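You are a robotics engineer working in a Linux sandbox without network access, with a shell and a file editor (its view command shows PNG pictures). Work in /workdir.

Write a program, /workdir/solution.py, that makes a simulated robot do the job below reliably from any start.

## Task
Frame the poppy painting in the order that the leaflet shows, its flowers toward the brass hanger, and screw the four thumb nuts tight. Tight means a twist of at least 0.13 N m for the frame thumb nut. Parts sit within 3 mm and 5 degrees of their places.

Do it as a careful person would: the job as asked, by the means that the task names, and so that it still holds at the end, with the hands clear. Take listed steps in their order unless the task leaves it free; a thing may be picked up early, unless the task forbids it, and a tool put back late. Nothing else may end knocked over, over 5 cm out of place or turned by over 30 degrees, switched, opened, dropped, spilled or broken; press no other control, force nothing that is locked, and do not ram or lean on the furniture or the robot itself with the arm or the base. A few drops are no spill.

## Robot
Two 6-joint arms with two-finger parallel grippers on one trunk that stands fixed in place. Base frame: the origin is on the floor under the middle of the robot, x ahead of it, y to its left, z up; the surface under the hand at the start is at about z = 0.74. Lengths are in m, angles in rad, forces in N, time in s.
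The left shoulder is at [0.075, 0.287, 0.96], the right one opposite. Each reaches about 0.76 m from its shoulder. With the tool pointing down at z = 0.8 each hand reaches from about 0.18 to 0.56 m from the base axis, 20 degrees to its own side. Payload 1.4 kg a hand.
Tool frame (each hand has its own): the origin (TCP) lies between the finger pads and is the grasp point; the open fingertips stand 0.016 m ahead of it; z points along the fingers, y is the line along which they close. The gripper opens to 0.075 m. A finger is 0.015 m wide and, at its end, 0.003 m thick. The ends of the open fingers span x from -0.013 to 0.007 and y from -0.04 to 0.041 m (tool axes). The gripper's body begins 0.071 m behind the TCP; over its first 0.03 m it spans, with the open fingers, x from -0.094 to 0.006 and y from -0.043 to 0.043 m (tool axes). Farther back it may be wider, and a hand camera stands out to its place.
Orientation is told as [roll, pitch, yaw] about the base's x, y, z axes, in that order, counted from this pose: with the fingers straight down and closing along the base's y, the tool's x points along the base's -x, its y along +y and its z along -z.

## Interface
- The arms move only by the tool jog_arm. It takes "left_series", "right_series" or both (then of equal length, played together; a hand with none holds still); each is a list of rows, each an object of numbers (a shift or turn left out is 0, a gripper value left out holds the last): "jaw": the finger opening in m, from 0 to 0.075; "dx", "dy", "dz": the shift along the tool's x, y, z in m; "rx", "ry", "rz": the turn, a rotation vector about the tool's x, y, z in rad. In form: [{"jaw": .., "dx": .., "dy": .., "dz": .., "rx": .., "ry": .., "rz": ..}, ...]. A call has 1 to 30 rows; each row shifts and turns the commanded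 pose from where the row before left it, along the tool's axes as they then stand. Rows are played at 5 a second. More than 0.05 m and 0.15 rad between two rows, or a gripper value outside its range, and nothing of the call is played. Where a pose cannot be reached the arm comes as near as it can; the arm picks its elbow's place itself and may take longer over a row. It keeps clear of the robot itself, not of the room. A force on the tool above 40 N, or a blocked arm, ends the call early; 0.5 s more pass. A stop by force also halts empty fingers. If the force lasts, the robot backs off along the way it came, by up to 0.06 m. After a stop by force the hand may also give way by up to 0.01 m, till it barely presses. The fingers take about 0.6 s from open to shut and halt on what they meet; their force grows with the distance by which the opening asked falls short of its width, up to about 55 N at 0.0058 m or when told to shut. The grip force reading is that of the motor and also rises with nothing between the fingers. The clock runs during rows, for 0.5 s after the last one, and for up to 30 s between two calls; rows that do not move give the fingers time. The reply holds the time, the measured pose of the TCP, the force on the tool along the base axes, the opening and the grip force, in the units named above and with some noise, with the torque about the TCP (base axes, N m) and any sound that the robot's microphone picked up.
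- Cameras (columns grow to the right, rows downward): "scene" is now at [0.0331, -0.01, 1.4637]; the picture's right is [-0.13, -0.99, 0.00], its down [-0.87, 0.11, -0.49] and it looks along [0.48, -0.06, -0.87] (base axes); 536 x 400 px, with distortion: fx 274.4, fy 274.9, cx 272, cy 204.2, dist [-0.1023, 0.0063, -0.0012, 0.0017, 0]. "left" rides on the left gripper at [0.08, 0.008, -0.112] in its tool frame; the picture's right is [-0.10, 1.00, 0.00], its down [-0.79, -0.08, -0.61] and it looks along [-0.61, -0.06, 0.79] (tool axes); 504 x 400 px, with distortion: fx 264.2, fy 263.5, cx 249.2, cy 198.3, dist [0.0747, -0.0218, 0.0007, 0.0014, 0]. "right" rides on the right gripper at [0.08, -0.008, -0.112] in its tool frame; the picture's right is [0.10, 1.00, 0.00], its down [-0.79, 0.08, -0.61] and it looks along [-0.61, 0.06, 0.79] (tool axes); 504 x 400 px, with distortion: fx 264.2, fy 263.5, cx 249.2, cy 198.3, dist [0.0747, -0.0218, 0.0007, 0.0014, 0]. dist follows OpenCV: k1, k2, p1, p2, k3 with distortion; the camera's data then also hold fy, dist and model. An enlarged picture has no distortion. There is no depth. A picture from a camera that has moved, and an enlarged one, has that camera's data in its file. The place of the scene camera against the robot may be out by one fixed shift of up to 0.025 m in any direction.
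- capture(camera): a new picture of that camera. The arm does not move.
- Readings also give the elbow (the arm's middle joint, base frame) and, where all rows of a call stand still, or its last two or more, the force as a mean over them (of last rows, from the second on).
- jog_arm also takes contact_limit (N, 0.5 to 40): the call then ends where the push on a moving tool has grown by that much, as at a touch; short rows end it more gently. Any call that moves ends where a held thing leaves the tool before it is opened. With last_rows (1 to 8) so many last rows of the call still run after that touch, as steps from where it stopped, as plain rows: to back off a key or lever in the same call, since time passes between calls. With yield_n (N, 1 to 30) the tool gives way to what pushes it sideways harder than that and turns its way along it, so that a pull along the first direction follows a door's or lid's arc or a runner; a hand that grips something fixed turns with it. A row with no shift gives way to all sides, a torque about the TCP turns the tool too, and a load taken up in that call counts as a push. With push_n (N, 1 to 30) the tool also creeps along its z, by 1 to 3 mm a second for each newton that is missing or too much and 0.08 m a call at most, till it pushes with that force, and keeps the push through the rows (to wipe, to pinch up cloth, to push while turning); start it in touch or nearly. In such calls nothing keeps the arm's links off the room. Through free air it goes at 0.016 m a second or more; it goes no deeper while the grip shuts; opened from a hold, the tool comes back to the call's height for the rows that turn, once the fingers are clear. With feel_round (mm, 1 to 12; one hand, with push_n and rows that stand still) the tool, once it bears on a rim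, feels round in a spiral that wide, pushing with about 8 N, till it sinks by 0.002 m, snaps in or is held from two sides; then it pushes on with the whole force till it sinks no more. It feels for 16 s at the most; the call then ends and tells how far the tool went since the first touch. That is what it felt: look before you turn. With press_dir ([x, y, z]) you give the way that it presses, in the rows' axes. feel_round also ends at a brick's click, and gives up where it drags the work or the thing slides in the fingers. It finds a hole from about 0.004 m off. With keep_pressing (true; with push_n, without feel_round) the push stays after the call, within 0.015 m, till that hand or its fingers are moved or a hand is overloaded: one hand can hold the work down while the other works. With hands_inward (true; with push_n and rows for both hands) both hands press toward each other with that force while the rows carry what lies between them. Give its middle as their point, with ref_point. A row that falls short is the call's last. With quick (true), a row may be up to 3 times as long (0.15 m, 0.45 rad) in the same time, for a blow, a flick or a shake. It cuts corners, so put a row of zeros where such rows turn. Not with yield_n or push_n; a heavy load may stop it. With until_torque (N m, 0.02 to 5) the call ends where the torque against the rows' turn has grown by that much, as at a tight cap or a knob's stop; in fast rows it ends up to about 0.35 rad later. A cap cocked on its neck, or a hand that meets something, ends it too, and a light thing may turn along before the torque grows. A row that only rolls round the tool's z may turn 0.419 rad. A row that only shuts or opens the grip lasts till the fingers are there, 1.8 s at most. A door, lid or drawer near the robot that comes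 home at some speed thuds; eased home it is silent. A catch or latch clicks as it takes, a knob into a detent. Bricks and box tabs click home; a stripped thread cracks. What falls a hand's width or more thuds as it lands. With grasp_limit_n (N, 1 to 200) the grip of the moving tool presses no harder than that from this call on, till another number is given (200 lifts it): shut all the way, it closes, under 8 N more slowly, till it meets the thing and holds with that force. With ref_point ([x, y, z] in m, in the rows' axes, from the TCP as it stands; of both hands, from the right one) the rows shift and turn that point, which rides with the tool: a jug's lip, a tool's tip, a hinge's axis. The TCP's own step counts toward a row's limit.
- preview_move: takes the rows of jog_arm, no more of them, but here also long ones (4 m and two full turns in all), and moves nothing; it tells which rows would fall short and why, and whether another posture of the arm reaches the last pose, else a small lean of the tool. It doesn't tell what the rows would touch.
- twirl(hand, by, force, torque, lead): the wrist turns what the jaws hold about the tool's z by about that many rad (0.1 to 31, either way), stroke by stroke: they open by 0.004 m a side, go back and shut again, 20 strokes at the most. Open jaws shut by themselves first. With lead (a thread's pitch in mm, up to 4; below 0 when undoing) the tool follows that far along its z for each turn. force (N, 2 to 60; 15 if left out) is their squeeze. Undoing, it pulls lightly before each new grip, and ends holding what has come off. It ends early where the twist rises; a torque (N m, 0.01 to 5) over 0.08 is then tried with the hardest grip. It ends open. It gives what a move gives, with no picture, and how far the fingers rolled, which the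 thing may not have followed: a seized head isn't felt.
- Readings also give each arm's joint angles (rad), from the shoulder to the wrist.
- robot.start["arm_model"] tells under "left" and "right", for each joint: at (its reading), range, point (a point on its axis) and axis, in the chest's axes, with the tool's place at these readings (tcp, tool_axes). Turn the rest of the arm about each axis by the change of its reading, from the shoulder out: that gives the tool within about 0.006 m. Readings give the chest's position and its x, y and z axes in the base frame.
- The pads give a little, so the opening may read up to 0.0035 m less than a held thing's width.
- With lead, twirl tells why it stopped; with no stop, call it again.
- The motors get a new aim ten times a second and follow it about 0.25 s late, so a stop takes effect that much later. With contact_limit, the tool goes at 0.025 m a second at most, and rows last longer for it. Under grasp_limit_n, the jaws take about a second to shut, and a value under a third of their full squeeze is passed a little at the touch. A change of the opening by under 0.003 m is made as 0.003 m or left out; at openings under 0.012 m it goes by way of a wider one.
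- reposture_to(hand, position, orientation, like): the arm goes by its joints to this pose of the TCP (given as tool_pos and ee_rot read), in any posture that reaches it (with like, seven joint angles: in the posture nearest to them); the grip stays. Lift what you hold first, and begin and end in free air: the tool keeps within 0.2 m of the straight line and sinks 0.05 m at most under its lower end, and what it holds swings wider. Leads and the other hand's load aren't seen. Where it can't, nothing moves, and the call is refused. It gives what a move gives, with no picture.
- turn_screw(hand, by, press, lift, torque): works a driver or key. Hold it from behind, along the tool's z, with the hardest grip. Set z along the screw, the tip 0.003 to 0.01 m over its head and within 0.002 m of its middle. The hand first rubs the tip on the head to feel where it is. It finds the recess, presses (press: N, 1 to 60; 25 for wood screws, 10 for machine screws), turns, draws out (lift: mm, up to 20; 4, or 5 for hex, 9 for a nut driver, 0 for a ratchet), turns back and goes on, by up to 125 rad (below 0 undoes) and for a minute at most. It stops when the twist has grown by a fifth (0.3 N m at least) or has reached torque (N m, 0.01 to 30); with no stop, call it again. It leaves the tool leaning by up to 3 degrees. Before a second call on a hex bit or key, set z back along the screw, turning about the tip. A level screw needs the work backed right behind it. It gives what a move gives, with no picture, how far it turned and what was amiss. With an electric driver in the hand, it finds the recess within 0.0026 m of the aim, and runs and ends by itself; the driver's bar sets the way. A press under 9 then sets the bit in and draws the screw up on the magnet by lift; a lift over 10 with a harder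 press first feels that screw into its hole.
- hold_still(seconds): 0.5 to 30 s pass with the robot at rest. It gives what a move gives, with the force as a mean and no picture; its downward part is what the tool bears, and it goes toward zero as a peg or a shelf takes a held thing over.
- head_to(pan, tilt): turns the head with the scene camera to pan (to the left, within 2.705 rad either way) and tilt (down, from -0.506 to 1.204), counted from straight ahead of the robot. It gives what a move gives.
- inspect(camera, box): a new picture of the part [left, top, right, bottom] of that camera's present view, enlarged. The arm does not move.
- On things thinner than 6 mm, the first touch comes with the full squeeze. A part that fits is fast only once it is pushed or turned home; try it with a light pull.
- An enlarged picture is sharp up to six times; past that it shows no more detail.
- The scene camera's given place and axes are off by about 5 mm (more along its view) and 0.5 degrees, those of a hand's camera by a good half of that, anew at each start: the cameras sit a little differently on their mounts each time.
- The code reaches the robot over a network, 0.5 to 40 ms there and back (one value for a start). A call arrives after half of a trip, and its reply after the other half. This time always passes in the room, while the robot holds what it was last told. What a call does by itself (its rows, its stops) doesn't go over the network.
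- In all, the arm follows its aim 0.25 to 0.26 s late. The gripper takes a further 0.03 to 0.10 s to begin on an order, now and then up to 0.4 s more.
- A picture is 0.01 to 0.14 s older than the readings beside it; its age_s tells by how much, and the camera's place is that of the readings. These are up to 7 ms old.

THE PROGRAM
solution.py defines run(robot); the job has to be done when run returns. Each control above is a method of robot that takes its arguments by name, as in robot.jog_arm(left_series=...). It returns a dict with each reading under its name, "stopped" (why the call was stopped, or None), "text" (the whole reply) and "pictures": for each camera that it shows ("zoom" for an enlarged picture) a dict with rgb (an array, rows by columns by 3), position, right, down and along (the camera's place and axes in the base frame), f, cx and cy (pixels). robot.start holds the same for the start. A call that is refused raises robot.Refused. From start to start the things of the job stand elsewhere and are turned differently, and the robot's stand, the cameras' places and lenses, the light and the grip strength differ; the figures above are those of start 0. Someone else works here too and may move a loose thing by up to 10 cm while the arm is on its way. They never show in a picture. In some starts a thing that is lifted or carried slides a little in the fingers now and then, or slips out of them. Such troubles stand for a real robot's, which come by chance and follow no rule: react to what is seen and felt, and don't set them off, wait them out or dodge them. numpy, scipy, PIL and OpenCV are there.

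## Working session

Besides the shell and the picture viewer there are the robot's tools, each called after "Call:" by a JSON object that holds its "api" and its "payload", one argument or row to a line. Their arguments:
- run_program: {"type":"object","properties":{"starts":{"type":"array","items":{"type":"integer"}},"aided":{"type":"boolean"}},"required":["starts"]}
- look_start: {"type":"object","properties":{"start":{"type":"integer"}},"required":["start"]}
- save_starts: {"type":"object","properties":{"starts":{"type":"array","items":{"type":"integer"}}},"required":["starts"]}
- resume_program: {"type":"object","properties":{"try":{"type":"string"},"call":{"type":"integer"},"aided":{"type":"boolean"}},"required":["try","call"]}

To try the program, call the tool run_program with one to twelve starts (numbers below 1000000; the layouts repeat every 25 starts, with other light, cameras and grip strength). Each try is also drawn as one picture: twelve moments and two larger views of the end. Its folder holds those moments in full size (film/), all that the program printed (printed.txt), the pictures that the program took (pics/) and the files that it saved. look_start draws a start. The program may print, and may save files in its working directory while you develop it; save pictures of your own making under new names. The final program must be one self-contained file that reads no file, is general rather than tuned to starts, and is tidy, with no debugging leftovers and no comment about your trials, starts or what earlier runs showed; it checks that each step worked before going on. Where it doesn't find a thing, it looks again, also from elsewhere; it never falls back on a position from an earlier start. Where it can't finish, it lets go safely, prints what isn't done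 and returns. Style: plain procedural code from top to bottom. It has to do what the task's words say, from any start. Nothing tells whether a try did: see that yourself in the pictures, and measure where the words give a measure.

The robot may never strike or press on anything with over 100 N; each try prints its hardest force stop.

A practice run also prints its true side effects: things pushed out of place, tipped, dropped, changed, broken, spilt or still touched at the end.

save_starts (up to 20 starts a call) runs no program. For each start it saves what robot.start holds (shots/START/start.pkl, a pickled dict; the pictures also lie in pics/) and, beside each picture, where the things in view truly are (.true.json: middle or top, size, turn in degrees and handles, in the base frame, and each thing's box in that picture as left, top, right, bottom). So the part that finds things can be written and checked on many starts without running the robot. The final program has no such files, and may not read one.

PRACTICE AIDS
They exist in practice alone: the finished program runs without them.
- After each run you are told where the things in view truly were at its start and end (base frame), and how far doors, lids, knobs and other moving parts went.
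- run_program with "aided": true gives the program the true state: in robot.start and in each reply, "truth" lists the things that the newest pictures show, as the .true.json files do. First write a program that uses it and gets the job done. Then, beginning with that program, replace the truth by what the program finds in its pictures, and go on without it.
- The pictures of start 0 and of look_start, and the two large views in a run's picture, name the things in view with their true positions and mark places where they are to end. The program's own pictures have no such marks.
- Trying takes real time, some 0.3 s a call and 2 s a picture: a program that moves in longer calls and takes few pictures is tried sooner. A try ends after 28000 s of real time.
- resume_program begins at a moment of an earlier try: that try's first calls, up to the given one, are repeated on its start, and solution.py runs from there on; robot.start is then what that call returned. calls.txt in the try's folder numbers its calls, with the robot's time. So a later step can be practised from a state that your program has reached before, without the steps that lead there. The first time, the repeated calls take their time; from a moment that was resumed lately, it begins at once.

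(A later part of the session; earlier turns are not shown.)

```bash
cd /workdir/dev; cat find.py
```

```text
# ---------------------------------------------------------------- finding the parts on the table

CELL, MAP_LEVEL = 0.002, TABLE + REST_H + 0.003
GRID = np.stack(np.meshgrid(np.arange(0.13, 0.9, CELL), np.arange(-0.66, 0.62, CELL), indexing='ij'), -1)


def from_above(views, z):
    """The table seen from above at a height: the log of each cell's colour over the bare table's."""
    X = np.dstack([GRID, np.full(GRID.shape[:2], z)])
    image, best = np.zeros(X.shape, np.float32), np.zeros(X.shape[:2])
    for view in views:
        uv, size = project(view, X), np.array(view['rgb'].shape[1::-1])
        merit = view['f'][0] * np.clip(np.minimum(uv, size - 1 - uv).min(-1), 0, 30)
        colour = np.log(sample(cv2.GaussianBlur(view['rgb'], (0, 0), 0.6), uv) + 4)
        both = (merit > 0) & (best > 0) & (image[..., 1] > 4.2)
        if both.any():
            colour += np.median((image - colour)[both], 0)
        image, best = np.where((merit > best)[..., None], colour, image), np.maximum(best, merit)
    x, y = GRID[..., 0] - 0.5, GRID[..., 1]
    waves = np.stack([1 + 0 * x, x, y, x * x, x * y, y * y], -1)
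    middle = (np.abs(x) < 0.25) & (np.abs(y) < 0.42)
    table = np.median(image[middle], 0)
    for limit in (0.25, 0.16, 0.12):
        change = image - table
        bare = (np.abs(change.mean(-1)) < limit) & (np.ptp(change, axis=-1) < limit) & (np.abs(y) < 0.55) & (x < 0.35)
        table = waves @ np.linalg.lstsq(waves[bare][::7], image[bare][::7], rcond=None)[0]
    return (image - table).astype(np.float32)


def evidence(image):
    """How much each cell looks like each material, from 0 to 1."""
    r, g, b = np.moveaxis(image, -1, 0)
    green = g - r - cv2.medianBlur(g - r, 5)
    return {'red': ramp(r - g, 0.55, 0.85), 'yellow': ramp(g - b, 0.45, 0.8), 'blue': ramp(b - r, 0.8, 1.2),
            'white': ramp(b, -0.05, 0.15) * ramp(b - r, 0.05, 0.14),
            'walnut': ramp(-g, 0.45, 0.75) * ramp(r - g, 0.05, 0.2) * ramp(g - r, -0.8, -0.6),
            'green': ramp(green, 0.02, 0.1) * ramp(g - r, 0.02, 0.1)}


def cells_in(T, cells=GRID):
    """The sizes of the x and the y of cells, in a part's axes."""
    return np.moveaxis(np.abs((cells - T[:2, 3]) @ T[:2, :2]), -1, 0)


def pattern(kind, yaw):
    """Weights that sum a part's material where it should be, less where it should not."""
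    half = int((0.03 if kind == 'nut' else 0.135) / CELL)
    x, y = cells_in(pose(R=rz(yaw)), (np.stack(np.mgrid[-half:half + 1, -half:half + 1], -1)) * CELL)
    large = kind in ('frame', 'back')
    depth = np.minimum((FRAME_X if large else SHEET_X) - x, (FRAME_Y if large else SHEET_Y) - y)
    width = {'frame': 0.028, 'back': WALL_W, 'pane': 0.003, 'painting': 0.02}.get(kind) or BORDER.get(kind, [1])[0]
    if kind == 'nut':
        depth = NUT_R - np.hypot(x, y)
    on = (depth > -0.001) & (depth < width)
    outside, inside = (depth < -0.004) & (depth > -0.012), (depth > width + 0.004) & (depth < width + 0.018)
    if kind == 'back':
        gaps = (x < GAP_X) | (y < GAP_Y)
        on, inside = on & ~gaps, (depth > 0) & ((x < GAP_X - 0.005) | (y < GAP_Y - 0.005)) & (depth < width)
    if kind == 'painting':
        on, inside = depth > 0, inside & False
    return (on / on.sum() - 0.7 * outside / outside.sum() - 0.7 * inside / max(inside.sum(), 1)).astype(np.float32)


def covered(T, half_x, half_y):
    x, y = cells_in(T)
    return (x < half_x) & (y < half_y)


MATERIAL = {'frame': 'walnut', 'back': 'walnut', 'red': 'red', 'gilt': 'yellow', 'cream': 'white', 'painting': 'white',
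            'pane': 'green', 'nut': 'yellow'}


def spot(kind, maps, z, allowed=True):
    """The pose at which a part's pattern fits best, and how well, from 0 to 1."""
    best = (0.0, pose())
    for yaw in [0.0] if kind == 'nut' else np.radians(np.arange(0, 180, 2 if kind == 'pane' else 4)):
        score = cv2.filter2D(maps[MATERIAL[kind]], -1, pattern(kind, yaw), borderType=cv2.BORDER_CONSTANT) * allowed
        k = np.unravel_index(score.argmax(), score.shape)
        if score[k] > best[0]:
            best = (score[k], flat(*GRID[k], z, yaw))
    return best


def upright(kind, T, maps, image):
    """The pose turned so that its y points to the hanger or the flowers, and how clearly that shows."""
    if kind == 'back':
        tabs = [maps['yellow'][covered(T @ pose([0, s * (FRAME_Y + 0.014), 0]), 0.014, 0.014)].mean() for s in (1, -1)]
        lead = (tabs[0] - tabs[1]) / 0.15
        if kind in W.parts:
            lead += 0.6 * np.sign(W.parts[kind]['T'][:3, 0] @ T[:3, 0])
    else:
        inside = covered(T, SHEET_X - 0.008, SHEET_Y - 0.008)
        r, g, b = (image[inside] - np.median(image[inside], 0)).T
        y = (GRID[inside] - T[:2, 3]) @ T[:2, 1]
        lead = np.subtract(*[np.average(y, weights=w + 1e-6) for w in (ramp(r - g, 0.2, 0.5), ramp(g - (r + b) / 2, 0.03, 0.1) * (g > r))]) / 0.008
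    return T @ flat(0, 0, 0, np.pi * (lead < 0)), abs(lead)


def footprint(name, margin):
    low, high = corners_of(name)[[0, -1]]
    return covered(W.parts[name]['T'] @ pose((low + high) / 2), *(high - low)[:2] / 2 + margin)


def find_room(maps, free):
    """What the arms keep clear of: the side wall, the leaflet and other people's things."""
    widest = max(apply(W.parts[n]['T'], corners_of(n))[:, 1].max() for n in W.parts)
    room = W.room[:2]
    if not room:
        paper = cv2.morphologyEx(((maps['white'] > 0.5) & free).astype(np.uint8), cv2.MORPH_CLOSE, np.ones((9, 9)))
        paper = cv2.morphologyEx(paper, cv2.MORPH_OPEN, np.ones((7, 45)))
        foot = np.where(paper * (GRID[..., 0] > 0.5) * (np.abs(GRID[..., 1]) < 0.42), GRID[..., 0], 0.9).min(0)
        x, y = foot.min(), GRID[0, foot < foot.min() + 0.04, 1]
        room = [box(pose(), -0.3, 1, max(0.43, widest + 0.02), 1, 0.7, 1.5),
                box(pose([x - 0.003, 0, TABLE], ry(0.45)), 0, 0.1, y.min() - 0.01, y.max() + 0.01, 0, 0.3)]
    free &= (GRID[..., 0] < room[1]['T'][0, 3]) | (GRID[..., 1] < room[1]['blocks'][0, 1])
    bright = cv2.dilate(((maps['red'] + maps['blue'] > 0.5) & free).astype(np.uint8), np.ones((3, 3)))
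    count, labels = cv2.connectedComponents(bright)
    for k in range(1, count):
        middle, size, angle = cv2.minAreaRect(GRID[labels == k].astype(np.float32))
        if min(size) > 0.018:
            a, b = np.array(size) / 2 + 0.02 * np.eye(2)[np.argmax(size)]
            room.append(box(flat(*middle, TABLE, np.radians(angle)), -a, a, -b, b, 0, 0.022))
    return room


def views_of(name, T, views):
    """The enlarged views that show most of a part at a pose."""
    X = apply(T, corners_of(name))
    shown = np.array([in_view(view, project(view, X), 4).mean() for view in views])
    return [views[k] for k in np.argsort(-shown)[:1 if shown.max() == 1 else 3] if shown[k] > 0] or views


def on_ray(points, z):
    """Where the scene camera's rays through points are at a height."""
    eye = W.scene['T'][:3, 3]
    return eye + (points - eye) * (z - eye[2]) / (points[..., 2:] - eye[2])


def level_scene(views):
    """Correct the scene camera's height and tilt until the parts, by their apparent sizes, lie on the table."""
    middle, rows, heights = np.array([0.45, 0.0, TABLE]), list(np.diag([0.1, 0.25, 0.25])), [0.0] * 3
    for name in ['back'] + LAYERS:
        thing = W.parts[name]
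        motion, share, _, _ = align(views_of(name, thing['T'], views), [thing], scenery([name]), thing['T'][:3, 3],
                                    [0.02, 0.02, 0.02, 1e-5, 1e-5, 0.04], (10, 6, 3, 2))
        place = (motion @ thing['T'])[:3, 3]
        rows.append(share * np.r_[1, place[:2] - middle[:2]])
        heights.append(share * (place[2] - thing['T'][2, 3]))
    up, slope_x, slope_y = np.linalg.lstsq(np.array(rows), heights, rcond=None)[0]
    trail('level', np.array(heights[3:]) * 1000, np.array([up, slope_x, slope_y]) * 1000)
    before, after = W.scene['T'], inv(about(middle, turn([slope_y, -slope_x, 0]), up * UP)) @ W.scene['T']
    for thing in scenery():
        uv = project(dict(W.scene, T=before), thing['T'][:3, 3])
        thing['T'] = pose(on_level(dict(W.scene, T=after), uv, thing['T'][2, 3]), thing['T'][:3, :3])
    for view in views + [W.scene]:
        view['T'] = after
    W.scene_fix = W.scene_fix @ inv(before) @ after


def find_fallen(name, maps):
    """Place a layer that has left its rest. It may lie tilted, on whatever is there. Returns whether it shows."""
    last, material = W.parts[name]['T'], MATERIAL[name]
    middle, spots = np.r_[last[:2, 3], 0], []
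    for tilt in lattice((0.17, 0.17), (0.17, 0.17), (0, 1)):
        plane = about(middle, turn(tilt), MAP_LEVEL * UP)
        cells = (on_ray(apply(plane, np.dstack([GRID, 0 * GRID[..., 0]])), MAP_LEVEL)[..., :2] - GRID[0, 0]) / CELL
        score, T = spot(name, {material: sample(maps[material], cells[..., ::-1])}, 0, norm(GRID - middle[:2], axis=-1) < 0.15)
        T = plane @ T @ flat(0, 0, 0, np.pi * (T[:3, 0] @ last[:3, 0] < 0))
        spots.append((score, pose(on_ray(T[:3, 3], TABLE + 0.028), T[:3, :3])))
    spots.sort(key=lambda found: -found[0])
    view = enlarge('scene', apply(spots[0][1], corners_of(name)), 0.2)
    fits = [fit_part(name, last, [view], [0.002, 0.002, 0.001, 0.02, 0.02, 0.02], (6, 4, 3, 2))]
    for _, T in spots[:5]:
        fits.append(fit_part(name, T, [view], [0.02, 0.02, 0.02, 0.1, 0.1, 0.06], (16, 11, 7, 4, 3, 2)))
    trail('FALLEN', name, [round(float(s[0]), 2) for s in spots], [round(float(f.share), 2) for f in fits])
    best = max(fits, key=lambda fit: fit.share * fit.count * (1.1 if fit is fits[0] else 1))
    for z in (TABLE, TABLE + REST_H):
        if abs(best.T[2, 3] - z) < 0.0045 and best.T[2, 2] > 0.999:
            best = fit_part(name, flat(*on_ray(best.T[:3, 3], z), yaw_of(best.T)), [view], [0.002, 0.002, 0, 0, 0, 0.02], (5, 3, 2))
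    trail('fallen at', best.T[:3, 3] * 1000, np.degrees(yaw_of(best.T)), np.degrees(np.arccos(min(best.T[2, 2], 1))))
    true_pose(name)
    return accept(name, best, [view])


def find_parts(views):
    """Place the back and the layers that are still to be laid. Returns the names of those that did not show."""
    image, spots, missing = from_above([W.scene] + views, MAP_LEVEL), {}, []
    maps, free = evidence(image), GRID[..., 0] < 0.78
    names = [n for n in ('frame', 'back', 'red', 'gilt', 'cream', 'painting', 'pane') if n == 'back' or n not in W.touched]
    for name in names:
        score, T = spot('frame' if 'frame' in W.laid else name, maps, TABLE + REST_H * (name in THICK), free)
        if 'frame' in W.laid:
            T[:2, 3] = on_ray(np.r_[T[:2, 3], MAP_LEVEL], TABLE + FRAME_TOP - 0.004)[:2]
        if name in ('back', 'painting'):
            T, lead = upright(name, T, maps, image)
            score *= lead > 0.5
        trail('spot', name, T[:2, 3] * 1000, np.degrees(yaw_of(T)), score=score)
        if score > (0.2 if name == 'pane' else 0.45):
            spots[name] = T
            W.parts.setdefault(name, part(name, T))
            free &= ~covered(T, *corners_of(name)[0, :2] * -1 + 0.03)
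    if not set(names) <= set(W.parts):
        return [name for name in names if name not in spots]
    if 'pane rest' not in W.parts:
        level_scene(views)
        level_scene(views)
    for name in names:
        fits = [fit_part(name, T, views_of(name, T, views), [0.004, 0.004, 0, 0, 0, 0.03], (8, 5, 3, 2))
                for T in [W.parts[name]['T']] + ([spots[name]] if name in spots else [])]
        best = max(fits, key=lambda fit: fit.share)
        if not accept(name, best, views_of(name, best.T, views)):
            missing.append(name)
        if name in THICK:
            W.parts[name + ' rest'] = part('rest', shifted(W.parts[name]['T'], -REST_H * UP))
    for name in [name + ' rest' for name in THICK if name in W.laid]:
        T, shown = W.parts[name]['T'], views_of(name, W.parts[name]['T'], views)
        T = seek(name, shown[0], T, [(0.02, 0.002)] * 2 + [(0, 1)] * 3 + [(0.25, 0.04)], 2)
        accept(name, fit_part(name, T, shown, [0.002, 0.002, 0, 0, 0, 0.03], (4, 3, 2)), shown)
    return missing + [n for n in LAYERS if n in W.touched and n not in W.laid + held() and not find_fallen(n, maps)]


def stud(k, height=FRAME_TOP):
    return apply(W.parts['back']['T'], SQUARE[k] * [STUD_X, STUD_Y, 0] + height * UP)


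def loose_nuts():
    return [name for name in W.parts if W.parts[name]['kind'] == 'nut' and name not in held()]


def note_nuts():
    """The nuts that are on their threads count as a part of the back."""
    W.parts['back']['rods'] = np.vstack([shape_of('back')[1]] + [
        [*(SQUARE[k, :2] * [STUD_X, STUD_Y]), NUT_R, FRAME_TOP + COLLAR_H, FRAME_TOP + NUT_H, PAINT['brass']] for k in W.turned])


def nut_at(foot, reach):
    """The pose of the nut that the scene camera shows near a point: upright, upside down or on its rim. Or None."""
    poses = [pose(foot), pose(foot + NUT_H * UP, ry(np.pi))]
    poses += [pose(foot + NUT_R * UP, rz(k * np.pi / 18) @ ry(np.pi / 2)) @ pose(-NUT_MIDDLE) for k in range(36)]
    view = enlarge('scene', foot)
    T, score = match_nut(view, poses, reach)
    height = next(P[2, 3] for P in poses if np.allclose(P[:3, :3], T[:3, :3]))
    trail('nut at', foot * 1000, (on_ray(T[:3, 3], height) - foot) * 1000, T[:3, 2], np.array([match_nut(view, P, reach)[1] for P in (poses[:1], poses[1:2], poses[2:])]), score=score, views=[view], things=([part('nut', T)], []))
    return pose(on_ray(T[:3, 3], height), T[:3, :3]) if score > 0.5 else None


def find_nuts(views):
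    """Place the loose nuts, and what else stands about. Returns the names of the nuts that did not show."""
    for name in loose_nuts():
        del W.parts[name]
    for k in [k for k in W.turned if k not in W.tight and nut_at(stud(k, FRAME_TOP + 0.003), 0.005) is None]:
        del W.turned[k]
        note_nuts()
    middle, B, eye = 0.009, W.parts['back']['T'], W.scene['T'][:3, 3]
    maps = evidence(from_above([W.scene] + views, TABLE + middle))
    free = ~np.any([footprint(n, 0.008) for n in W.parts if W.parts[n]['kind'] != 'rest'], 0)
    W.room = find_room(maps, free)
    ground, names = scenery(held()), [f'nut {k}' for k in range(4) if f'nut {k}' not in held()][len(W.turned):]
    if 'frame' in W.laid:
        free |= footprint('back', 0.008)
        ground.append(box(B, -SHEET_X, SHEET_X, -SHEET_Y, SHEET_Y, 0, SEAT['pane'] + THICK['pane']))
        brass = [stud(k) for k in W.turned] + [place_of(n) for n in held()] + [apply(B, [0, FRAME_Y + 0.012, -middle])]
        for foot in brass:
            free &= norm(GRID - on_ray(foot + middle * UP, TABLE + middle)[:2], axis=-1) > 0.018
    for _ in range(12):
        score, T = spot('nut', maps, TABLE + middle, free)
        trail('spot nut', T[:2, 3] * 1000, score=score)
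        if not names or score < 0.1:
            break
        ray = T[:3, 3] - eye
        T = nut_at(eye - middle * UP + ray * trace(ground, eye - middle * UP, ray[None])[0], 0.009)
        free &= norm(GRID - (eye + ray)[:2], axis=-1) > 0.01
        if T is not None:
            free &= norm(GRID - on_ray(apply(T, NUT_MIDDLE), TABLE + middle)[:2], axis=-1) > 0.016
            W.parts[names.pop()] = part('nut', T)
    return names


def survey():
    """Find everything in the scene camera's pictures. If something does not show, look from elsewhere."""
    for aside, pan, tilt in ((0, -0.1, 1.04), (0.12, -0.3, 1.15), (-0.35, 0.1, 0.95), (0, -0.1, 1.04)):
        for hand in SIDE:
            park(hand, aside)
        W.robot.head_to(pan=pan, tilt=tilt)
        W.scene = view_of(W.robot.capture(camera='scene')['pictures']['scene'])
        W.scene['T'] = W.scene['T'] @ W.scene_fix
        views = [enlarge('scene', [x, y, TABLE + 0.01] + SQUARE * [0.18, 0.19, 0])
                 for x in (0.34, 0.66) for y in (0.29, -0.08, -0.45)]
        missing = find_parts(views)
        unknown = [name for name in missing if name not in W.parts]
        missing += [] if unknown else find_nuts(views)
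        trail('SURVEY', missing, views=[W.scene], things=(scenery(), []))
        if not missing:
            break
    if unknown:
        raise Setback('cannot find the ' + ', the '.join(unknown))
```

```bash
cd /workdir/dev; cat lay.py
```

```text
# ---------------------------------------------------------------- the layers

PINCHED = ('painting', 'pane')


def pickings(name):
    """For each hand, the grips that can pick a layer up where it lies, each with its ease and its angles."""
    T, things = W.parts[name]['T'], obstacles(LAYERS[:LAYERS.index(name) + 1])
    grips, picks = (pinch_grips(name), pinch_picks) if name in PINCHED else (border_grips(name), border_picks)
    return {hand: [(grip, *pick) for grip, *pick in zip(grips, *picks(hand, grips, T, things)) if pick[0] > 0]
            for hand in SIDE}


def choose(name, picks, B):
    """The easiest way to lay a layer into the back, if that stands at B. None if there is no way."""
    ways = []
    things = obstacles(LAYERS[:LAYERS.index(name) + 1] + ['back']) + [dict(W.parts['back'], T=B)]
    for hand, flip in itertools.product([hand for hand in picks if picks[hand]], (0, np.pi)[:1 + (name != 'painting')]):
        grips, seat = [pick[0] for pick in picks[hand]], flat(0, 0, SEAT[name], flip)
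        if name in PINCHED:
            places = pinch_places(hand, grips, B @ seat, things)
        else:
            places = border_places(hand, grips, B @ flat(0, 0, WALL_H + 0.002, flip), things)
        for (grip, a, *pick), b, *place in zip(picks[hand], *places):
            awkward = grip.cost + (0.2 * (sum(pick) + place[0]) + 30 * place[2] - 0.45 if name in PINCHED else 0)
            if b > 0:
                ways.append(SimpleNamespace(hand=hand, grip=grip, seat=seat, pick=pick, place=place,
                                            score=min(a, b) - awkward + 0.03 * (hand == W.last)))
    return max(ways, key=lambda way: way.score, default=None)


def place_back():
    """If the hands cannot easily lay everything into the back where it stands, turn it and bring it nearer."""
    picks = {name: pickings(name) for name in LAYERS}

    def hardship(B, names=PINCHED):
        ways = [choose(name, picks[name], B) for name in names]
        return 1 - min(way.score if way else -2 for way in ways)

    def ending(poses):
        return 6 * np.maximum(np.maximum(*[reach_to(hand, poses[..., :3, 3]) for hand in SIDE]) - 0.56, 0)

    trail('WAYS', [round(float(hardship(W.parts['back']['T'], [name])), 2) for name in LAYERS])
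    if hardship(W.parts['back']['T'], LAYERS) > 0.55:
        slide_back(ending, lambda B: 3 * hardship(B))


def measure_load(hand, name, view):
    """See how a held part sits in the fingers: a pinched sheet by the scene camera, others by the hand's own."""
    carry_loads()
    pivot, spread = inv(W.arms[hand].load[1])[:3, 3], [0.002, 0.002, 0.002, 0.03, 0.03, 0.02]
    if name in PINCHED:
        view = enlarge('scene', np.vstack([apply(W.parts[n]['T'], corners_of(n)) for n in (name, 'back')]), 0.08)
        back = fit_part('back', W.parts['back']['T'], [view], [0.003, 0.003, 0, 0, 0, 0.01], (8, 5, 3, 2))
        view['T'], spread = W.parts['back']['T'] @ inv(back.T) @ view['T'], [0.003, 0.003, 0.0003, 0.01, 0.01, 0.04]
    fit = fit_part(name, W.parts[name]['T'], [view], spread, (11, 7, 4, 3, 2), pivot)
    if fit.share < 0.7:
        slid = seek(name, view, tool(hand), [(0.02, 0.002), (0, 1), (0.02, 0.002), (0, 1), (0.24, 0.02), (0, 1)])
        other = fit_part(name, slid, [view], spread, (7, 4, 3, 2), pivot)
        trail('slid?', gap(fit.T, other.T) * 1000, fit.share, other.share)
        if other.share > fit.share + 0.06 and other.count > fit.count:
            fit = other
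    seen = accept(name, fit, [view])
    hold(hand, name)
    return seen


def take_by_border(hand, name, way):
    grip_border(hand, name, way.grip.T, way.grip.width, 200 if name == 'frame' else 15)
    rise(hand, 0.045, 0.008)
    measure_load(hand, name, capture(hand))


def pinch_path(grip, dips, jaws, tilts, count=11):
    """Poses in a sheet's axes, and openings, with the lower finger under the sheet's edge; each goes from .. to."""
    rows = np.column_stack([np.linspace(*span, count) for span in (dips, jaws, tilts)])
    return np.array([under_edge(grip, *row) for row in rows]), rows[:, 1]


def take_by_pinch(hand, name, way):
    """Reach under a sheet's edge, nip it lightly, tip it up until it lies flat between the fingers and lift it."""
    arm, grip, (dip, tilt) = W.arms[hand], way.grip, way.pick

    def at(back, height=0.0):
        return shifted(W.parts[name]['T'] @ scoop(grip, dip, back), height * UP)

    use(hand)
    travel(hand, at(0.018, 0.04), PINCH_JAW)
    first_sight(hand, name)
    line(hand, at(0.022, 0.008), 0.008)
    take_up_miss(hand, 0.7)
    sight(hand, name)
    W.touched.add(name)
    line(hand, at(0.016), 0.003)
    line(hand, at(0), 0.004)
    sight(hand, name)
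    trail('scooped', miss_of(hand, at(0)) * 1000)
    T, nip = W.parts[name]['T'], OVERLAP * np.tan(dip) + THICK[name]
    through(hand, steps(intended(hand), T @ under_edge(grip, dip, nip), 0.0015), [PINCH_JAW, nip + 0.003], grasp_limit_n=5)
    set_jaw(hand, 0.0, 6)
    trail('nipped', arm.jaw, nip)
    poses = T @ pinch_path(grip, (dip, tilt), (nip, THICK[name]), (0.0, tilt))[0]
    if through(hand, poses):
        line(hand, poses[-1], 0.005)
    set_jaw(hand, 0.0, 4, grasp_limit_n=30)
    trail('closed', arm.jaw)
    if arm.jaw < 0.0005:
        raise Setback(f'the fingers missed the {name}')
    arm.load, arm.taken = (name, inv(grip.T)), tool(hand)
    rise(hand, 0.035, 0.01)


def holding_at(hand, T):
    """The tool's pose that puts the held part at a pose in the back's axes."""
    return W.parts['back']['T'] @ T @ inv(W.arms[hand].load[1])


def come_over(hand, name, T, point, back, near):
    """Bring the held part to a pose in the back's axes, until the cameras show a point of it near its goal."""
    arm = W.arms[hand]

    def miss():
        d = miss_of(hand, holding_at(hand, T), apply(arm.load[1], point))
        trail('over', name, d * 1000)
        return norm(d[:3] * [1, 1, 0.4]) + 0.06 * abs(d[5])

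    travel(hand, shifted(holding_at(hand, T), (STUD_H + 0.025 - apply(T, point)[2]) * UP))
    seen = [measure_load(hand, name, first_sight(hand, 'back'))]
    settle(hand, lambda: holding_at(hand, T), W.parts['back']['T'][:3, :3] @ back, lambda: miss() < near,
           lambda: seen.append(measure_load(hand, name, sight(hand, 'back'))), 6)
    if not any(seen) or miss() > 0.006:
        put_back(hand)
        raise Setback(f'the {name} could not be brought over its place')


def lay_in(hand, name, way):
    """Dip one corner of a sheet into the pocket, slide it to the side wall, push its edge to the far wall and let go."""
    arm, side = W.arms[hand], way.grip.side
    edge = edge_frame(side)
    tilt = way.place[0] if name in PINCHED else 0.008 / half_length(side)
    sign = -1 if (inv(edge) @ way.grip.T)[1, 0] > 0 else 1
    roll, low = sign * 0.005 / half_length(side + 1), max(SEAT[name] - 0.002, WALL_H - 0.008)
    corner = apply(edge, [2 * half_length(side), -sign * half_length(side + 1), 0])
    axes = (way.seat @ edge)[:3, :3] * [1, -sign, 1]

    def sheet(ahead, aside, height, tilt=tilt, roll=0.0):
        return shifted(way.seat @ tipped(side, tilt, roll), axes @ [ahead, aside, height - SEAT[name]])

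    come_over(hand, name, sheet(-0.004, -0.003, WALL_H + 0.004, roll=roll), corner, axes @ [0, -0.002, 0.022], 0.002)
    mark(name + '_over')
    marks = [sheet(-0.004, -0.003, low, roll=roll), sheet(-0.004, 0.004, low, roll=roll), sheet(-0.003, 0.003, low),
             sheet(0.005, 0.002, low)]
    marks.append(sheet(0.005, 0.002, SEAT[name] - 0.0005) if name in PINCHED else sheet(0.005, 0.002, SEAT[name] + 0.003, 0))
    marks = [intended(hand)] + [holding_at(hand, T) for T in marks]
    through(hand, [T for A, B in zip(marks, marks[1:]) for T in steps(A, B, 0.002) + [B]])
    true_pose(name)
    W.parts['back']['T'] = W.parts['back']['T'] @ pose(axes @ [0.003, 0.001, 0])
    load, arm.load = arm.load[1], None
    if name in PINCHED:
        poses, jaws = pinch_path(way.grip, (tilt, way.place[1]), (0.013, 0.02), (tilt, letting_go(name, side, way.place[2])))
        poses = W.parts['back']['T'] @ shifted(way.seat @ poses, 0.002 * axes[:, 0]) @ inv(load @ way.grip.T)
        set_jaw(hand, 0.013, 3)
        through(hand, poses[1:], jaws[1:])
        line(hand, poses[-1] @ pose([0, 0, -0.022]), 0.003)
    else:
        set_jaw(hand, way.grip.width + 0.007, 3)
    W.parts[name]['T'] = W.parts['back']['T'] @ way.seat
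    rise(hand, 0.04)


def in_back(name, points):
    return apply(inv(W.parts['back']['T']) @ W.parts[name]['T'], points)


def lay_on(hand, name, way):
    """Lower the frame over the studs."""
    holes = SQUARE * [STUD_X, STUD_Y, 0]
    for _ in range(6):
        come_over(hand, name, shifted(way.seat, (STUD_H + 0.003 - WALL_H) * UP), np.zeros(3), 0.015 * UP, 0.0009)
        mark(name + '_over')
        rise(hand, STUD_H - 0.008 - in_back(name, holes)[:, 2].mean(), 0.002)
        measure_load(hand, name, sight(hand, 'back'))
        trail('tops', in_back(name, holes)[:, 2] * 1000)
        true_pose(name)
        if in_back(name, holes)[:, 2].max() < STUD_H - 0.002:
            break
        rise(hand, 0.03, 0.006)
    else:
        raise Setback('the frame does not go over the studs')
    rise(hand, WALL_H - 0.001 - in_back(name, holes)[:, 2].mean(), 0.003)
    W.arms[hand].load = None
    set_jaw(hand, way.grip.width + 0.007, 3)
    W.parts[name]['T'] = W.parts['back']['T'] @ way.seat
    rise(hand, 0.05)


def viewpoint(hand, side):
    """A tool pose to the left or right of the line from the shoulder, from which the camera sees into the back."""
    arm, middle = W.arms[hand], place_of('back')
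    aside, lean, short, up = np.array(list(itertools.product((0.3, 0.55, 0.8, 1.05), (-0.1, 0.1, 0.3, 0.5),
                                                             (-0.03, 0, 0.03, 0.06), (0.09, 0.12)))).T
    heading = bearing(hand, middle) + side * aside
    poses = pose(middle + np.column_stack([-short * np.cos(heading), -short * np.sin(heading), up]), tool_axes(heading, lean))
    rim = apply(W.parts['back']['T'], lattice((1, 0.5), (1, 0.5), (0, 1)) * [FRAME_X, FRAME_Y, 0] + WALL_H * UP)
    blind = finger_mask(dict(arm.whole, T=arm.camera), np.eye(4), OPEN)
    uv = np.array([project(dict(arm.whole, T=T @ arm.camera), rim) for T in poses])
    shown = (in_view(arm.whole, uv, 5) & (sample(blind, uv) < 0.5)).mean(1)
    able = np.minimum(ease(hand, [(poses, OPEN, obstacles())]), 0.3)
    return poses[(3 * able + shown + 0.25 * aside - 0.3 * lean - 2 * up - short).argmax()]


def look_from_both_sides(hand, anchor, rider):
    """Two enlarged views of the back, placed by the part that is the anchor. The rider keeps its place on that part."""
    views, riding = [], inv(W.parts[anchor]['T']) @ W.parts[rider]['T']
    for T in sorted([viewpoint(hand, side) for side in (1, -1)], key=lambda T: norm(gap(tool(hand), T)[3:])):
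        travel(hand, T, OPEN)
        first_sight(hand, anchor)
        W.parts[rider]['T'] = W.parts[anchor]['T'] @ riding
        view = enlarge(hand, apply(W.parts['back']['T'], corners_of('back')))
        locate(hand, view, [anchor])
        views.append(dict(view, T=inv(W.parts[anchor]['T']) @ tool(hand) @ W.arms[hand].camera))
    return [dict(view, T=W.parts[anchor]['T'] @ view['T']) for view in views]


def studs_show(hand):
    """Whether the studs stand out of the frame's holes. One of them may be hidden."""
    views = look_from_both_sides(hand, 'frame', 'back')
    holes = apply(W.parts['frame']['T'], SQUARE * [STUD_X, STUD_Y, 0] + FRAME_H * UP)
    scores = [max(find_pin(view, hole, STUD_R, STUD_H - FRAME_TOP, 0.003)[1] for view in views) for hole in holes]
    trail('SEAT frame', np.array(scores), views=views, things=([W.parts['frame']], scenery(['frame'])))
    true_pose('frame')
    return sorted(scores)[1] > 0.35


def examine(hand, name):
    """Find how the newest sheet lies in the back. Returns whether it is in its seat, not on one wall or two."""
    views = look_from_both_sides(hand, 'back', name)
    B, step, guesses = W.parts['back']['T'], WALL_H - SEAT[name], [W.parts[name]['T']]
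    flip = flat(0, 0, 0, np.round(yaw_of(inv(B) @ guesses[0]) / np.pi) * np.pi)
    for i, j in itertools.product((0, 1, -1), repeat=2):
        height, slope = (0.75, 0.25) if i and j else (0.5 * bool(i or j), 0.5)
        guesses.append(B @ pose([0.002 * i, 0.002 * j, SEAT[name] + step * height],
                                turn(np.array([j / SHEET_Y, -i / SHEET_X, 0]) * step * slope)) @ flip)
    fits = [fit_part(name, T, views, [0.003, 0.003, 0.002, 0.03, 0.03, 0.03], (12, 7, 4, 2)) for T in guesses]
    best = max(fits, key=lambda fit: fit.share * fit.count)
    true_pose(name)
    if best.share < 0.35 or best.count < 60:
        trail('NOT SEEN', name, share=best.share, count=best.count, views=views, things=([dict(W.parts[name], T=best.T)], scenery([name])))
        raise Setback(f'the {name} is not in the back')
    W.parts[name]['T'] = best.T
    trail('SEAT', name, 'over', overhang(name)[0].mean(1) * 1000, 'high', overhang(name)[1].mean(1) * 1000, [round(float(f.share), 2) for f in fits], share=best.share, count=best.count, views=views, things=([W.parts[name]], scenery([name])))
    return overhang(name)[1].max() < max(0.5 * step, 0.0018)


def overhang(name):
    """For each side of the pocket, how far a sheet reaches over its wall and how high it lies there, at both ends."""
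    ends = [apply(inv(edge_frame(side)), in_back(name, SQUARE * [SHEET_X, SHEET_Y, 0])) for side in range(4)]
    ends = np.array([sorted(e[np.argsort(e[:, 0])[:2]].tolist(), key=lambda p: p[1]) for e in ends])
    return -ends[..., 0] - 0.001, ends[..., 2] - SEAT[name]


def nudge(name):
    """Push a sheet that lies on a wall into the pocket, through that wall's gap."""
    over, high = overhang(name)
    side = int((over.mean(1) + 0.3 * high.mean(1)).argmax())
    start = max(over[side].max(), 0) + 0.006
    poses, costs = pushes(side, 0.006 * np.sign(over[side, 1] - over[side, 0]), start)
    inward, things = edge_frame(side)[:3, 0], obstacles([name])
    stages = [(W.parts['back']['T'] @ shifted(poses, d), 0, things) for d in (0 * UP, (start + 0.003) * inward, 0.04 * UP)]
    scores = {hand: ease(hand, stages) - costs + 0.2 * (hand == W.last) for hand in SIDE}
    hand = max(scores, key=lambda hand: scores[hand].max())
    T = poses[scores[hand].argmax()]
    trail('NUDGE', name, hand, side, start, scores[hand].max())

    def at(ahead, height):
        return W.parts['back']['T'] @ shifted(T, ahead * inward + height * UP)

    use(hand)
    travel(hand, at(0, 0.04), 0.0)
    first_sight(hand, 'back')
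    settle(hand, lambda: at(0, 0.012), 0.02 * UP, lambda: norm(miss_of(hand, at(0, 0.012))[:3]) < 0.002,
           lambda: sight(hand, 'back'), 3)
    line(hand, at(0, 0), 0.004)
    line(hand, at(start + 0.003, 0), 0.002)
    line(hand, at(start - 0.005, 0), 0.003)
    W.parts[name]['T'] = shifted(W.parts[name]['T'], W.parts['back']['T'][:3, :3] @ inward * max(over[side].mean(), 0))
    rise(hand, 0.05)


def absorb(name):
    """From now on a layer counts as a part of the back. Under the pane the sheets look duller."""
    back, thing = W.parts['back'], W.parts.pop(name)
    blocks = thing['blocks'] + SEAT[name] * np.r_[UP, UP, 0, 0]
    if name == 'frame':
        turned = np.round((yaw_of(thing['T']) - yaw_of(back['T'])) / np.pi) * np.pi
        back['T'] = flat(*thing['T'][:2, 3], TABLE, yaw_of(thing['T']) - turned)
        back['blocks'] = np.vstack([back['blocks'], blocks])
    else:
        back['filling'] = back['filling'] + list(blocks)
    if name == 'pane':
        dull = {PAINT['red']: 'glazed red', PAINT['cream']: 'glazed cream', PAINT['table']: 'glazed cream'}
        back['filling'] = [np.r_[b[:6], [PAINT[dull.get(paint, 'unsure')] for paint in b[6:]]] for b in back['filling']]
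    W.laid.append(name)


def seated(name):
    """Whether the newest layer lies in its seat. A sheet that has only caught on a wall is pushed in."""
    T = inv(W.parts['back']['T']) @ W.parts[name]['T']
    if norm(T[:2, 3]) > 0.012 or abs(T[1, 0]) > 0.12:
        return False
    if name == 'frame':
        return studs_show(W.last)
    for _ in range(5):
        if examine(W.last, name):
            return True
        nudge(name)
    return examine(W.last, name)


def take(name):
    """Pick a layer up in a way that also lets the hand lay it in."""
    W.way = choose(name, pickings(name), W.parts['back']['T'])
    if not W.way:
        if name in THICK and norm(in_back(name, np.zeros(3))[:2]) < 0.06:
            nudge(name)
        raise Setback(f'no hand can bring the {name} to the back')
    trail('WAY', name, W.way.hand, W.way.score, W.way.grip.side, np.degrees(W.way.pick + W.way.place), W.way.grip.cost)
    (take_by_pinch if name in PINCHED else take_by_border)(W.way.hand, name, W.way)


def stack(name):
    """Lay one layer in its place and see that it lies there."""
    if held() or not seated(name):
        if not held():
            take(name)
        (lay_on if name == 'frame' else lay_in)(W.way.hand, name, W.way)
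        mark(name + '_laid')
        if not seated(name):
            raise Setback(f'the {name} does not lie flat')
    absorb(name)
    mark(name)
```

```bash
cd /workdir/dev; cat nut.py
```

```text
# ---------------------------------------------------------------- the nuts

NUT_JAW, NUT_LEAN = 0.04, 0.26
HEADINGS = np.radians(np.arange(-150, 151, 5))
LEANS = (NUT_LEAN, 0.38, 0.5, 0.1, -0.05, 0.62, 0.74, 0.82, 0.88, 0.92, 0.95, 0.98)
SWINGS = {1: list(zip(LEANS, LEANS)), -1: [(-0.5, 0.9), (0.9, -0.5)],
          0: [(-0.2, 0.8), (0.1, 0.88), (0.7, -0.2), (0.4, -0.45), (0.9, 0.0), (-0.45, 0.5), (0.2, -0.5), (0.1, 0.1), (0.5, 0.5)]}
PITCH, FREE_TURNS, SEATED, MOST_TURNS = 0.0008, 5.2, 5.9, 12
TIGHT = 0.205


def nut_grips(foot, headings, lean):
    """Tool poses round a nut. The fingertips stay low, unless the hand leans so far that its camera needs the room."""
    R, higher = tool_axes(headings, lean), 0.05 * max(lean - 0.88, 0)
    corner = spin(2, headings) @ [0.0045 * lean + 0.4 * higher - 0.0068, 0, 0.0028 + higher + 0.011 * max(-lean, 0)]
    return pose(foot + corner - R @ [0.006, 0, TIP], R)


def foot_of(T):
    """The point under a nut from which its grips are reckoned."""
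    return apply(T, NUT_MIDDLE) - (NUT_MIDDLE if T[2, 2] > -0.5 else NUT_H * UP - NUT_MIDDLE)


def nut_pick(hand, name, things):
    """The best way to straddle a nut: its ease, the tool's pose, the width, and the leans to take and to set it down with.

    One that lies on its rim is taken along its axis, to be swung upright. Failing that it is taken by its faces.
    """
    T, best = W.parts[name]['T'], SimpleNamespace(score=0.0)
    headings, on_rim = bearing(hand, foot_of(T)) + HEADINGS, abs(T[2, 2]) < 0.5
    ahead, offsets = spin(2, headings)[..., 0], np.array([0, -1, 1, -2, 2])[:1 + 4 * on_rim, None] * 0.0022
    for lean, later in SWINGS[round(T[2, 2])]:
        low = nut_grips(foot_of(T) + offsets[..., None] * ahead, headings, lean)
        askew = (ahead @ T[:3, 2]) ** 2 / 2 if later == lean else on_rim - np.sign(later - lean) * ahead @ T[:3, 2]
        score = np.minimum(ease(hand, [(low, NUT_JAW, things), (shifted(low, 0.06 * UP), NUT_JAW, things)]), 1 - askew / 0.04)
        k = (np.minimum(score, 0.7) - 0.1 * np.abs(HEADINGS) - 10 * askew - 30 * np.abs(offsets)).argmax()
        if score.flat[k] > best.score:
            best = SimpleNamespace(score=score.flat[k], grip=low.reshape(-1, 4, 4)[k], lean=lean, later=later,
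                                   width=NUT_H if on_rim and later == lean else 2 * NUT_R)
        if best.score > 0.4:
            break
    return best


def widest_stroke(hand, foot, things):
    """The lean, and the first and last heading, of the longest turn that the hand can make round a nut."""
    headings, best = bearing(hand, foot) + HEADINGS, (0.0, 0.0, 0.0)
    for lean in LEANS[:3]:
        able = ease(hand, [(nut_grips(foot, headings, lean), NUT_JAW, things)]) > 0.15
        for first, last in np.flatnonzero(np.diff(np.r_[0, able, 0])).reshape(-1, 2):
            if headings[last - 1] - headings[first] > best[1] - best[2] + 0.3:
                best = (lean, headings[last - 1], headings[first])
    return best


def see_nut(hand, T, reach):
    """How far a nut is from a pose, as the hand's camera shows it. None if it does not show.

    The top of an upright nut also tells its distance, unless it is seen from a low angle.
    """
    top = apply(T, NUT_H * UP)
    view = enlarge(hand, top + SQUARE * (reach + 0.012))
    ray = top - view['T'][:3, 3]
    rough, score = match_nut(view, [T], reach)
    if T[2, 2] < 0.5 or -ray[2] < 0.33 * norm(ray):
        trail('nut outline', gap(T, rough)[:3] * 1000, score=score, views=[view], things=([part('nut', rough)], []))
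        return gap(T, rough)[:3] if score > 0.55 else None
    near = apply(rough, NUT_H * UP) if reach > 0.01 else top
    seen, clarity = find_nut(view, find_nut(view, near, min(reach, 0.008))[0], 0.004)
    trail('nut seen', (seen - top) * 1000, clarity=clarity, score=score, views=[view], things=([part('nut', pose(seen - NUT_H * UP))], []))
    return seen - top if clarity > 0.7 and norm(seen - top) < reach + 0.012 else None


def sight_nut(hand, T, reach):
    """Make the hand's pose agree with a nut's. Returns whether the nut shows."""
    shift = see_nut(hand, T, reach)
    if shift is not None:
        W.arms[hand].fix = pose(-shift) @ W.arms[hand].fix
    return shift is not None


def straddle(hand, T, grip):
    """Bring the open fingers down to a grip, on either side of a nut at the pose T."""
    use(hand)
    travel(hand, shifted(grip, 0.065 * UP), NUT_JAW)
    if not sight_nut(hand, T, 0.02):
        raise Setback('a nut is not where it was')
    for height in (0.016, 0.002):
        line(hand, shifted(grip, height * UP), 0.007)
        take_up_miss(hand, 0.8)
        sight_nut(hand, T, 0.008)
    line(hand, grip, 0.003)
    trail('straddle', miss_of(hand, grip) * 1000)


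def touch_down(hand, T):
    """Lower the tool to a pose and on, until what it holds bears on something."""
    line(hand, T, 0.003)
    heights = [tool(hand)[2, 3]]
    while len(heights) < 3 or heights[-3] - heights[-1] > 0.0018:
        if len(heights) > 9:
            raise Setback('the nut meets nothing where it is put down')
        rise(hand, -0.003, 0.002)
        heights.append(tool(hand)[2, 3])
        trail('down', (heights[-2] - heights[-1]) * 1000)


def lift_nut(hand, name, pick):
    arm = W.arms[hand]
    straddle(hand, W.parts[name]['T'], pick.grip)
    grasp(hand, pick.width, 25)
    load = inv(tool(hand)) @ W.parts[name]['T']
    arm.load = (name, shifted(load, [0, -apply(load, NUT_MIDDLE)[1], 0]))
    rise(hand, 0.05)


def fetch(hand, name, pick):
    """Bring a nut to a free place within easy reach. A change of the lean turns it toward upright on the way."""
    things = obstacles([name])
    places = np.r_[place_of(name)[:2], TABLE] + lattice((0.35, 0.025), (0.25, 0.025), (0, 1))
    places = places[(np.abs(reach_to(hand, places) - 0.44) < 0.08) & (np.abs(places[:, 1]) < 0.4)]
    places = places[distance(places + 0.005 * UP, things, 0.05) > 0.035][:, None]
    turns = np.arange(-3, 4) * 0.5
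    headings = np.array([bearing(hand, place[0]) + turns for place in places])
    score = ease(hand, [(shifted(nut_grips(places, headings, angle), up * UP), NUT_JAW, things)
                        for angle in (pick.later, NUT_LEAN) for up in (0, 0.06)])
    merit = np.minimum(score, 0.6) - norm(places - place_of(name), axis=-1) - 0.05 * np.abs(turns)
    i, j = np.unravel_index(merit.argmax(), merit.shape)
    trail('FETCH', name, pick.lean, pick.later, places[i] * 1000, turns[j], score[i, j])
    if score[i, j] <= 0:
        raise Setback('there is no room to put a nut down')
    lift_nut(hand, name, pick)
    grip = nut_grips(places[i, 0], headings[i, j], pick.later)
    travel(hand, shifted(grip, 0.04 * UP))
    touch_down(hand, shifted(grip, 0.005 * UP))
    W.arms[hand].load = None
    set_jaw(hand, NUT_JAW, 3)
    rise(hand, 0.06)
    survey()


def take_nut(hand):
    """Pick up a loose nut. Those near the frame go first, as they would be in the way."""
    for _ in range(6):
        picks = {name: nut_pick(hand, name, obstacles([name])) for name in loose_nuts()}
        names = [name for name in picks if picks[name].score > 0]
        if not names:
            raise Setback('no loose nut is within reach')
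        name = min(names, key=lambda name: (picks[name].lean != NUT_LEAN) + norm(place_of(name) - place_of('back')))
        trail('NUT', name, place_of(name) * 1000, W.parts[name]['T'][:3, 2], picks[name].score, picks[name].lean, picks[name].later)
        if picks[name].lean == NUT_LEAN:
            return lift_nut(hand, name, picks[name])
        fetch(hand, name, picks[name])
    raise Setback('a nut could not be set upright within easy reach')


def measure_nut(hand):
    """See how the held nut sits in the fingers, taking its height as known. Returns how far it has moved there."""
    arm = W.arms[hand]
    name, shift = arm.load[0], see_nut(hand, pose(place_of(arm.load[0])), 0.008)
    if shift is None:
        return 0.0
    ray = place_of(name) + NUT_H * UP + shift - (tool(hand) @ arm.camera)[:3, 3]
    shift -= ray * shift[2] / ray[2]
    W.parts[name]['T'] = pose(place_of(name) + shift)
    hold(hand, name)
    trail('nut in hand', shift * 1000)
    return norm(shift)


def stud_approach(hand, k, B, things):
    """The ease of bringing a nut to a stud, the heading for it and the way from there to a spot on the frame."""
    foot = apply(B, SQUARE[k] * [STUD_X, STUD_Y, 0] + FRAME_TOP * UP)
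    besides = (SQUARE[k] * [[-0.03, -0.003, 0], [-0.003, -0.03, 0]]) @ B[:3, :3].T
    headings = bearing(hand, foot) + HEADINGS
    low = nut_grips(foot, headings, NUT_LEAN)
    score = ease(hand, [(shifted(low, up * UP + aside), NUT_JAW, things) for up in (0.005, 0.045) for aside in (0, besides[:, None])])
    i, j = np.unravel_index((np.minimum(score, 0.7) - 0.1 * np.abs(HEADINGS)).argmax(), score.shape)
    return score[i, j], headings[j], besides[i]


def put_nut(hand, k):
    """Touch the frame with the held nut to learn its height, then slip it over a stud and let go."""
    arm, seen = W.arms[hand], [False]
    name, (_, heading, beside) = arm.load[0], stud_approach(hand, k, W.parts['back']['T'], obstacles(['back'] + held()))
    R, ahead = tool_axes(heading, NUT_LEAN), rz(heading)[:, 0]

    def over(height, aside):
        return pose(stud(k, height) + aside - R @ arm.load[1][:3, 3], R)

    def foot():
        """The height of the nut's foot. Under pressure the links take up a sixth of what the readings fall short."""
        return place_of(name)[2] - TABLE + (tool(hand)[2, 3] - intended(hand)[2, 3]) / 6

    def sight_stud():
        view = enlarge(hand, stud(k) + SQUARE * 0.03)
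        shift, score = find_pin(view, stud(k), STUD_R, STUD_H - FRAME_TOP, 0.009)
        trail('pin', shift * 1000, score=score, views=[view], things=([dict(W.parts['back'], T=shifted(W.parts['back']['T'], shift))], []))
        seen.append(score > 0.6)
        if seen[-1]:
            arm.fix = pose(-shift) @ arm.fix

    def learn_height():
        line(hand, over(STUD_H + 0.015, beside), 0.008)
        line(hand, over(FRAME_TOP + 0.012, beside), 0.008)
        take_up_miss(hand)
        touch_down(hand, over(FRAME_TOP, beside))
        trail('touch', (foot() - FRAME_TOP) * 1000, (tool(hand)[2, 3] - intended(hand)[2, 3]) * 1000)
        arm.fix = pose((FRAME_TOP - foot()) * UP) @ arm.fix
        line(hand, over(STUD_H + 0.015, beside), 0.008)

    travel(hand, over(STUD_H + 0.025, beside))
    for along in 0.0004 + 0.0012 * np.array([0, 1, -1, 0, 2, -2, 0.5, -0.5, 1.5, -1.5]):
        def goal():
            return over(STUD_H + 0.017, along * ahead)

        def miss():
            return norm(miss_of(hand, goal(), arm.load[1][:3, 3])[:2]) if seen[-1] else 1.0

        if not seen[-1]:
            first_sight(hand, 'back')
        if measure_nut(hand) > 0.0015 or not seen[-1]:
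            learn_height()
        settle(hand, goal, 0.012 * UP, lambda: miss() < 0.0006, sight_stud)
        trail('over stud', miss_of(hand, goal(), arm.load[1][:3, 3]) * 1000)
        if miss() > 0.002:
            continue
        carry_loads()
        rise(hand, STUD_H - 0.011 - foot(), 0.003)
        trail('ON STUD', round(along, 4), (foot() - STUD_H) * 1000, (place_of(name) - stud(k, STUD_H)) * 1000)
        true_nut(stud(k), k)
        if -0.0082 < foot() - STUD_H < -0.003:
            break
        rise(hand, 0.025, 0.008)
    else:
        put_back(hand)
        raise Setback('the nut does not go over its stud')
    arm.load = None
    set_jaw(hand, NUT_JAW, 3)
    del W.parts[name]
    rise(hand, 0.03)


def screw(hand, k):
    """Run a nut down in light strokes. Then turn it with the hardest grip, bit by bit, until the wrist feels it tight."""
    arm = W.arms[hand]
    lean, first, last = widest_stroke(hand, stud(k), obstacles(['back']))
    trail('SCREW', k, lean, first, last)
    if first - last < 1.0:
        raise Setback('there is no room to turn a nut')
    marks, shifts = np.linspace(last, first, 4), np.zeros((4, 3))

    def foot():
        return stud(k) + UP * max(0.005 - PITCH * W.turned.get(k, 0) / (2 * np.pi), 0)

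    def sweep(start, end, step, jaw=None, lower=0.0):
        headings = np.linspace(start, end, int(abs(end - start) / step) + 2)[1:]
        feet = foot() - lower * UP + np.column_stack([np.interp(headings, marks, shift) for shift in shifts.T])
        return through(hand, nut_grips(feet, headings, lean), jaw, quick=step > 0.12)

    def look(i):
        shift = see_nut(hand, pose(foot() + shifts[i]), 0.008)
        return np.zeros(3) if shift is None else shift

    def twist():
        """How much more the wrist feels than in free turning. A high value is read three times."""
        felt = [arm.twist - np.clip(np.median(free), 0.05, 0.12)]
        free.append(arm.twist)
        while felt[0] > TIGHT - 0.05 and len(felt) < 3:
            set_jaw(hand, 0.0, 1)
            felt.append(felt[0] + arm.twist - free[-1])
        trail('TURN', k, '%.2f' % (W.turned[k] / 2 / np.pi), now, twist=arm.twist, rise=np.array(felt), jaw=arm.jaw)
        return np.mean(felt)

    straddle(hand, pose(foot()), nut_grips(foot(), marks[1], lean))
    W.turned.setdefault(k, 0.0)
    note_nuts()
    for i, j in ((1, 0), (0, 2), (2, 3)):
        sweep(marks[i], marks[j], 0.3)
        shifts[j] += look(j)
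    trail('shifts', shifts.ravel() * 1000)
    now, free, twists = first, [0.08], [0.0] * 8
    while k not in W.tight:
        if W.turned[k] > MOST_TURNS * 2 * np.pi:
            del W.turned[k]
            note_nuts()
            raise Setback('a nut has not caught its thread')
        if now < first:
            sweep(now, first, 0.36, NUT_JAW)
            shifts += look(3)
        hard = W.turned[k] > FREE_TURNS * 2 * np.pi - 0.5
        grasp(hand, 2 * NUT_R, 200 if hard else 8)
        now, stop = first, None
        while now > last + 0.05 and k not in W.tight and not stop:
            step = 2 * np.pi if not hard else 0.3 if W.turned[k] < SEATED * 2 * np.pi else 0.16
            step = min(step, now - last)
            stop = sweep(now, now - step, 0.1 if hard else 0.3, lower=0.002 * (W.turned[k] == 0))
            now, W.turned[k] = now - step, W.turned[k] + step
            twists.append(twist() if hard else 0.0)
            if twists[-1] > TIGHT or min(twists[-4:]) > TIGHT - 0.05:
                W.tight.append(k)
            elif min(twists[-8:]) > 0.07:
                raise Setback('the frame turns along with a nut')
        set_jaw(hand, NUT_JAW, 2)
        true_nut(stud(k), k)
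    rise(hand, 0.05)


def fasten(hand):
    """Put a nut on one more stud and screw it tight. If no bare stud or no nut can be got at, slide the frame first."""
    bare = [k for k in range(4) if k not in W.tight]

    def stroke(k, B):
        foot, things = apply(B, SQUARE[k] * [STUD_X, STUD_Y, 0] + FRAME_TOP * UP), obstacles(['back'] + held())
        _, first, last = widest_stroke(hand, foot, things)
        return (first - last) * (stud_approach(hand, k, B, things)[0] > 0.25)

    def blocked(B):
        """For each loose nut, whether the hand cannot get at it."""
        frame = [dict(W.parts['back'], T=B)]
        return [nut_pick(hand, name, obstacles([name, 'back']) + frame).score <= 0 for name in loose_nuts()]

    def ending(poses):
        far = np.maximum(reach_to(hand, apply_each(poses, SQUARE[bare] * [STUD_X, STUD_Y, 0])) - 0.5, 0)
        nuts = apply_each(inv(poses), np.reshape([place_of(name) for name in loose_nuts()], (-1, 3)))
        room = norm(np.maximum(np.abs(nuts[..., :2]) - [FRAME_X, FRAME_Y], 0), axis=-1)
        return 20 * far.min(-1) + np.minimum(6 * far, 0.25 + far).sum(-1) + 8 * np.maximum(0.06 - room, 0).sum(-1)

    started, B = [k for k in bare if k in W.turned], W.parts['back']['T']
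    if not (started or held()) and (max(stroke(k, B) for k in bare) < 2.4 or all(blocked(B))):
        slide_back(ending, lambda B: 0.05 * sum(4 - stroke(k, B) for k in bare) + 0.5 * np.mean(blocked(B) or 0))
    k = max(started or bare, key=lambda k: stroke(k, W.parts['back']['T']))
    if not started:
        if not held():
            take_nut(hand)
        mark(f'nut{len(W.tight)}_held')
        put_nut(hand, k)
        mark(f'nut{len(W.tight)}_on')
    screw(hand, k)
    mark(f'nut{len(W.tight) - 1}_tight')
```

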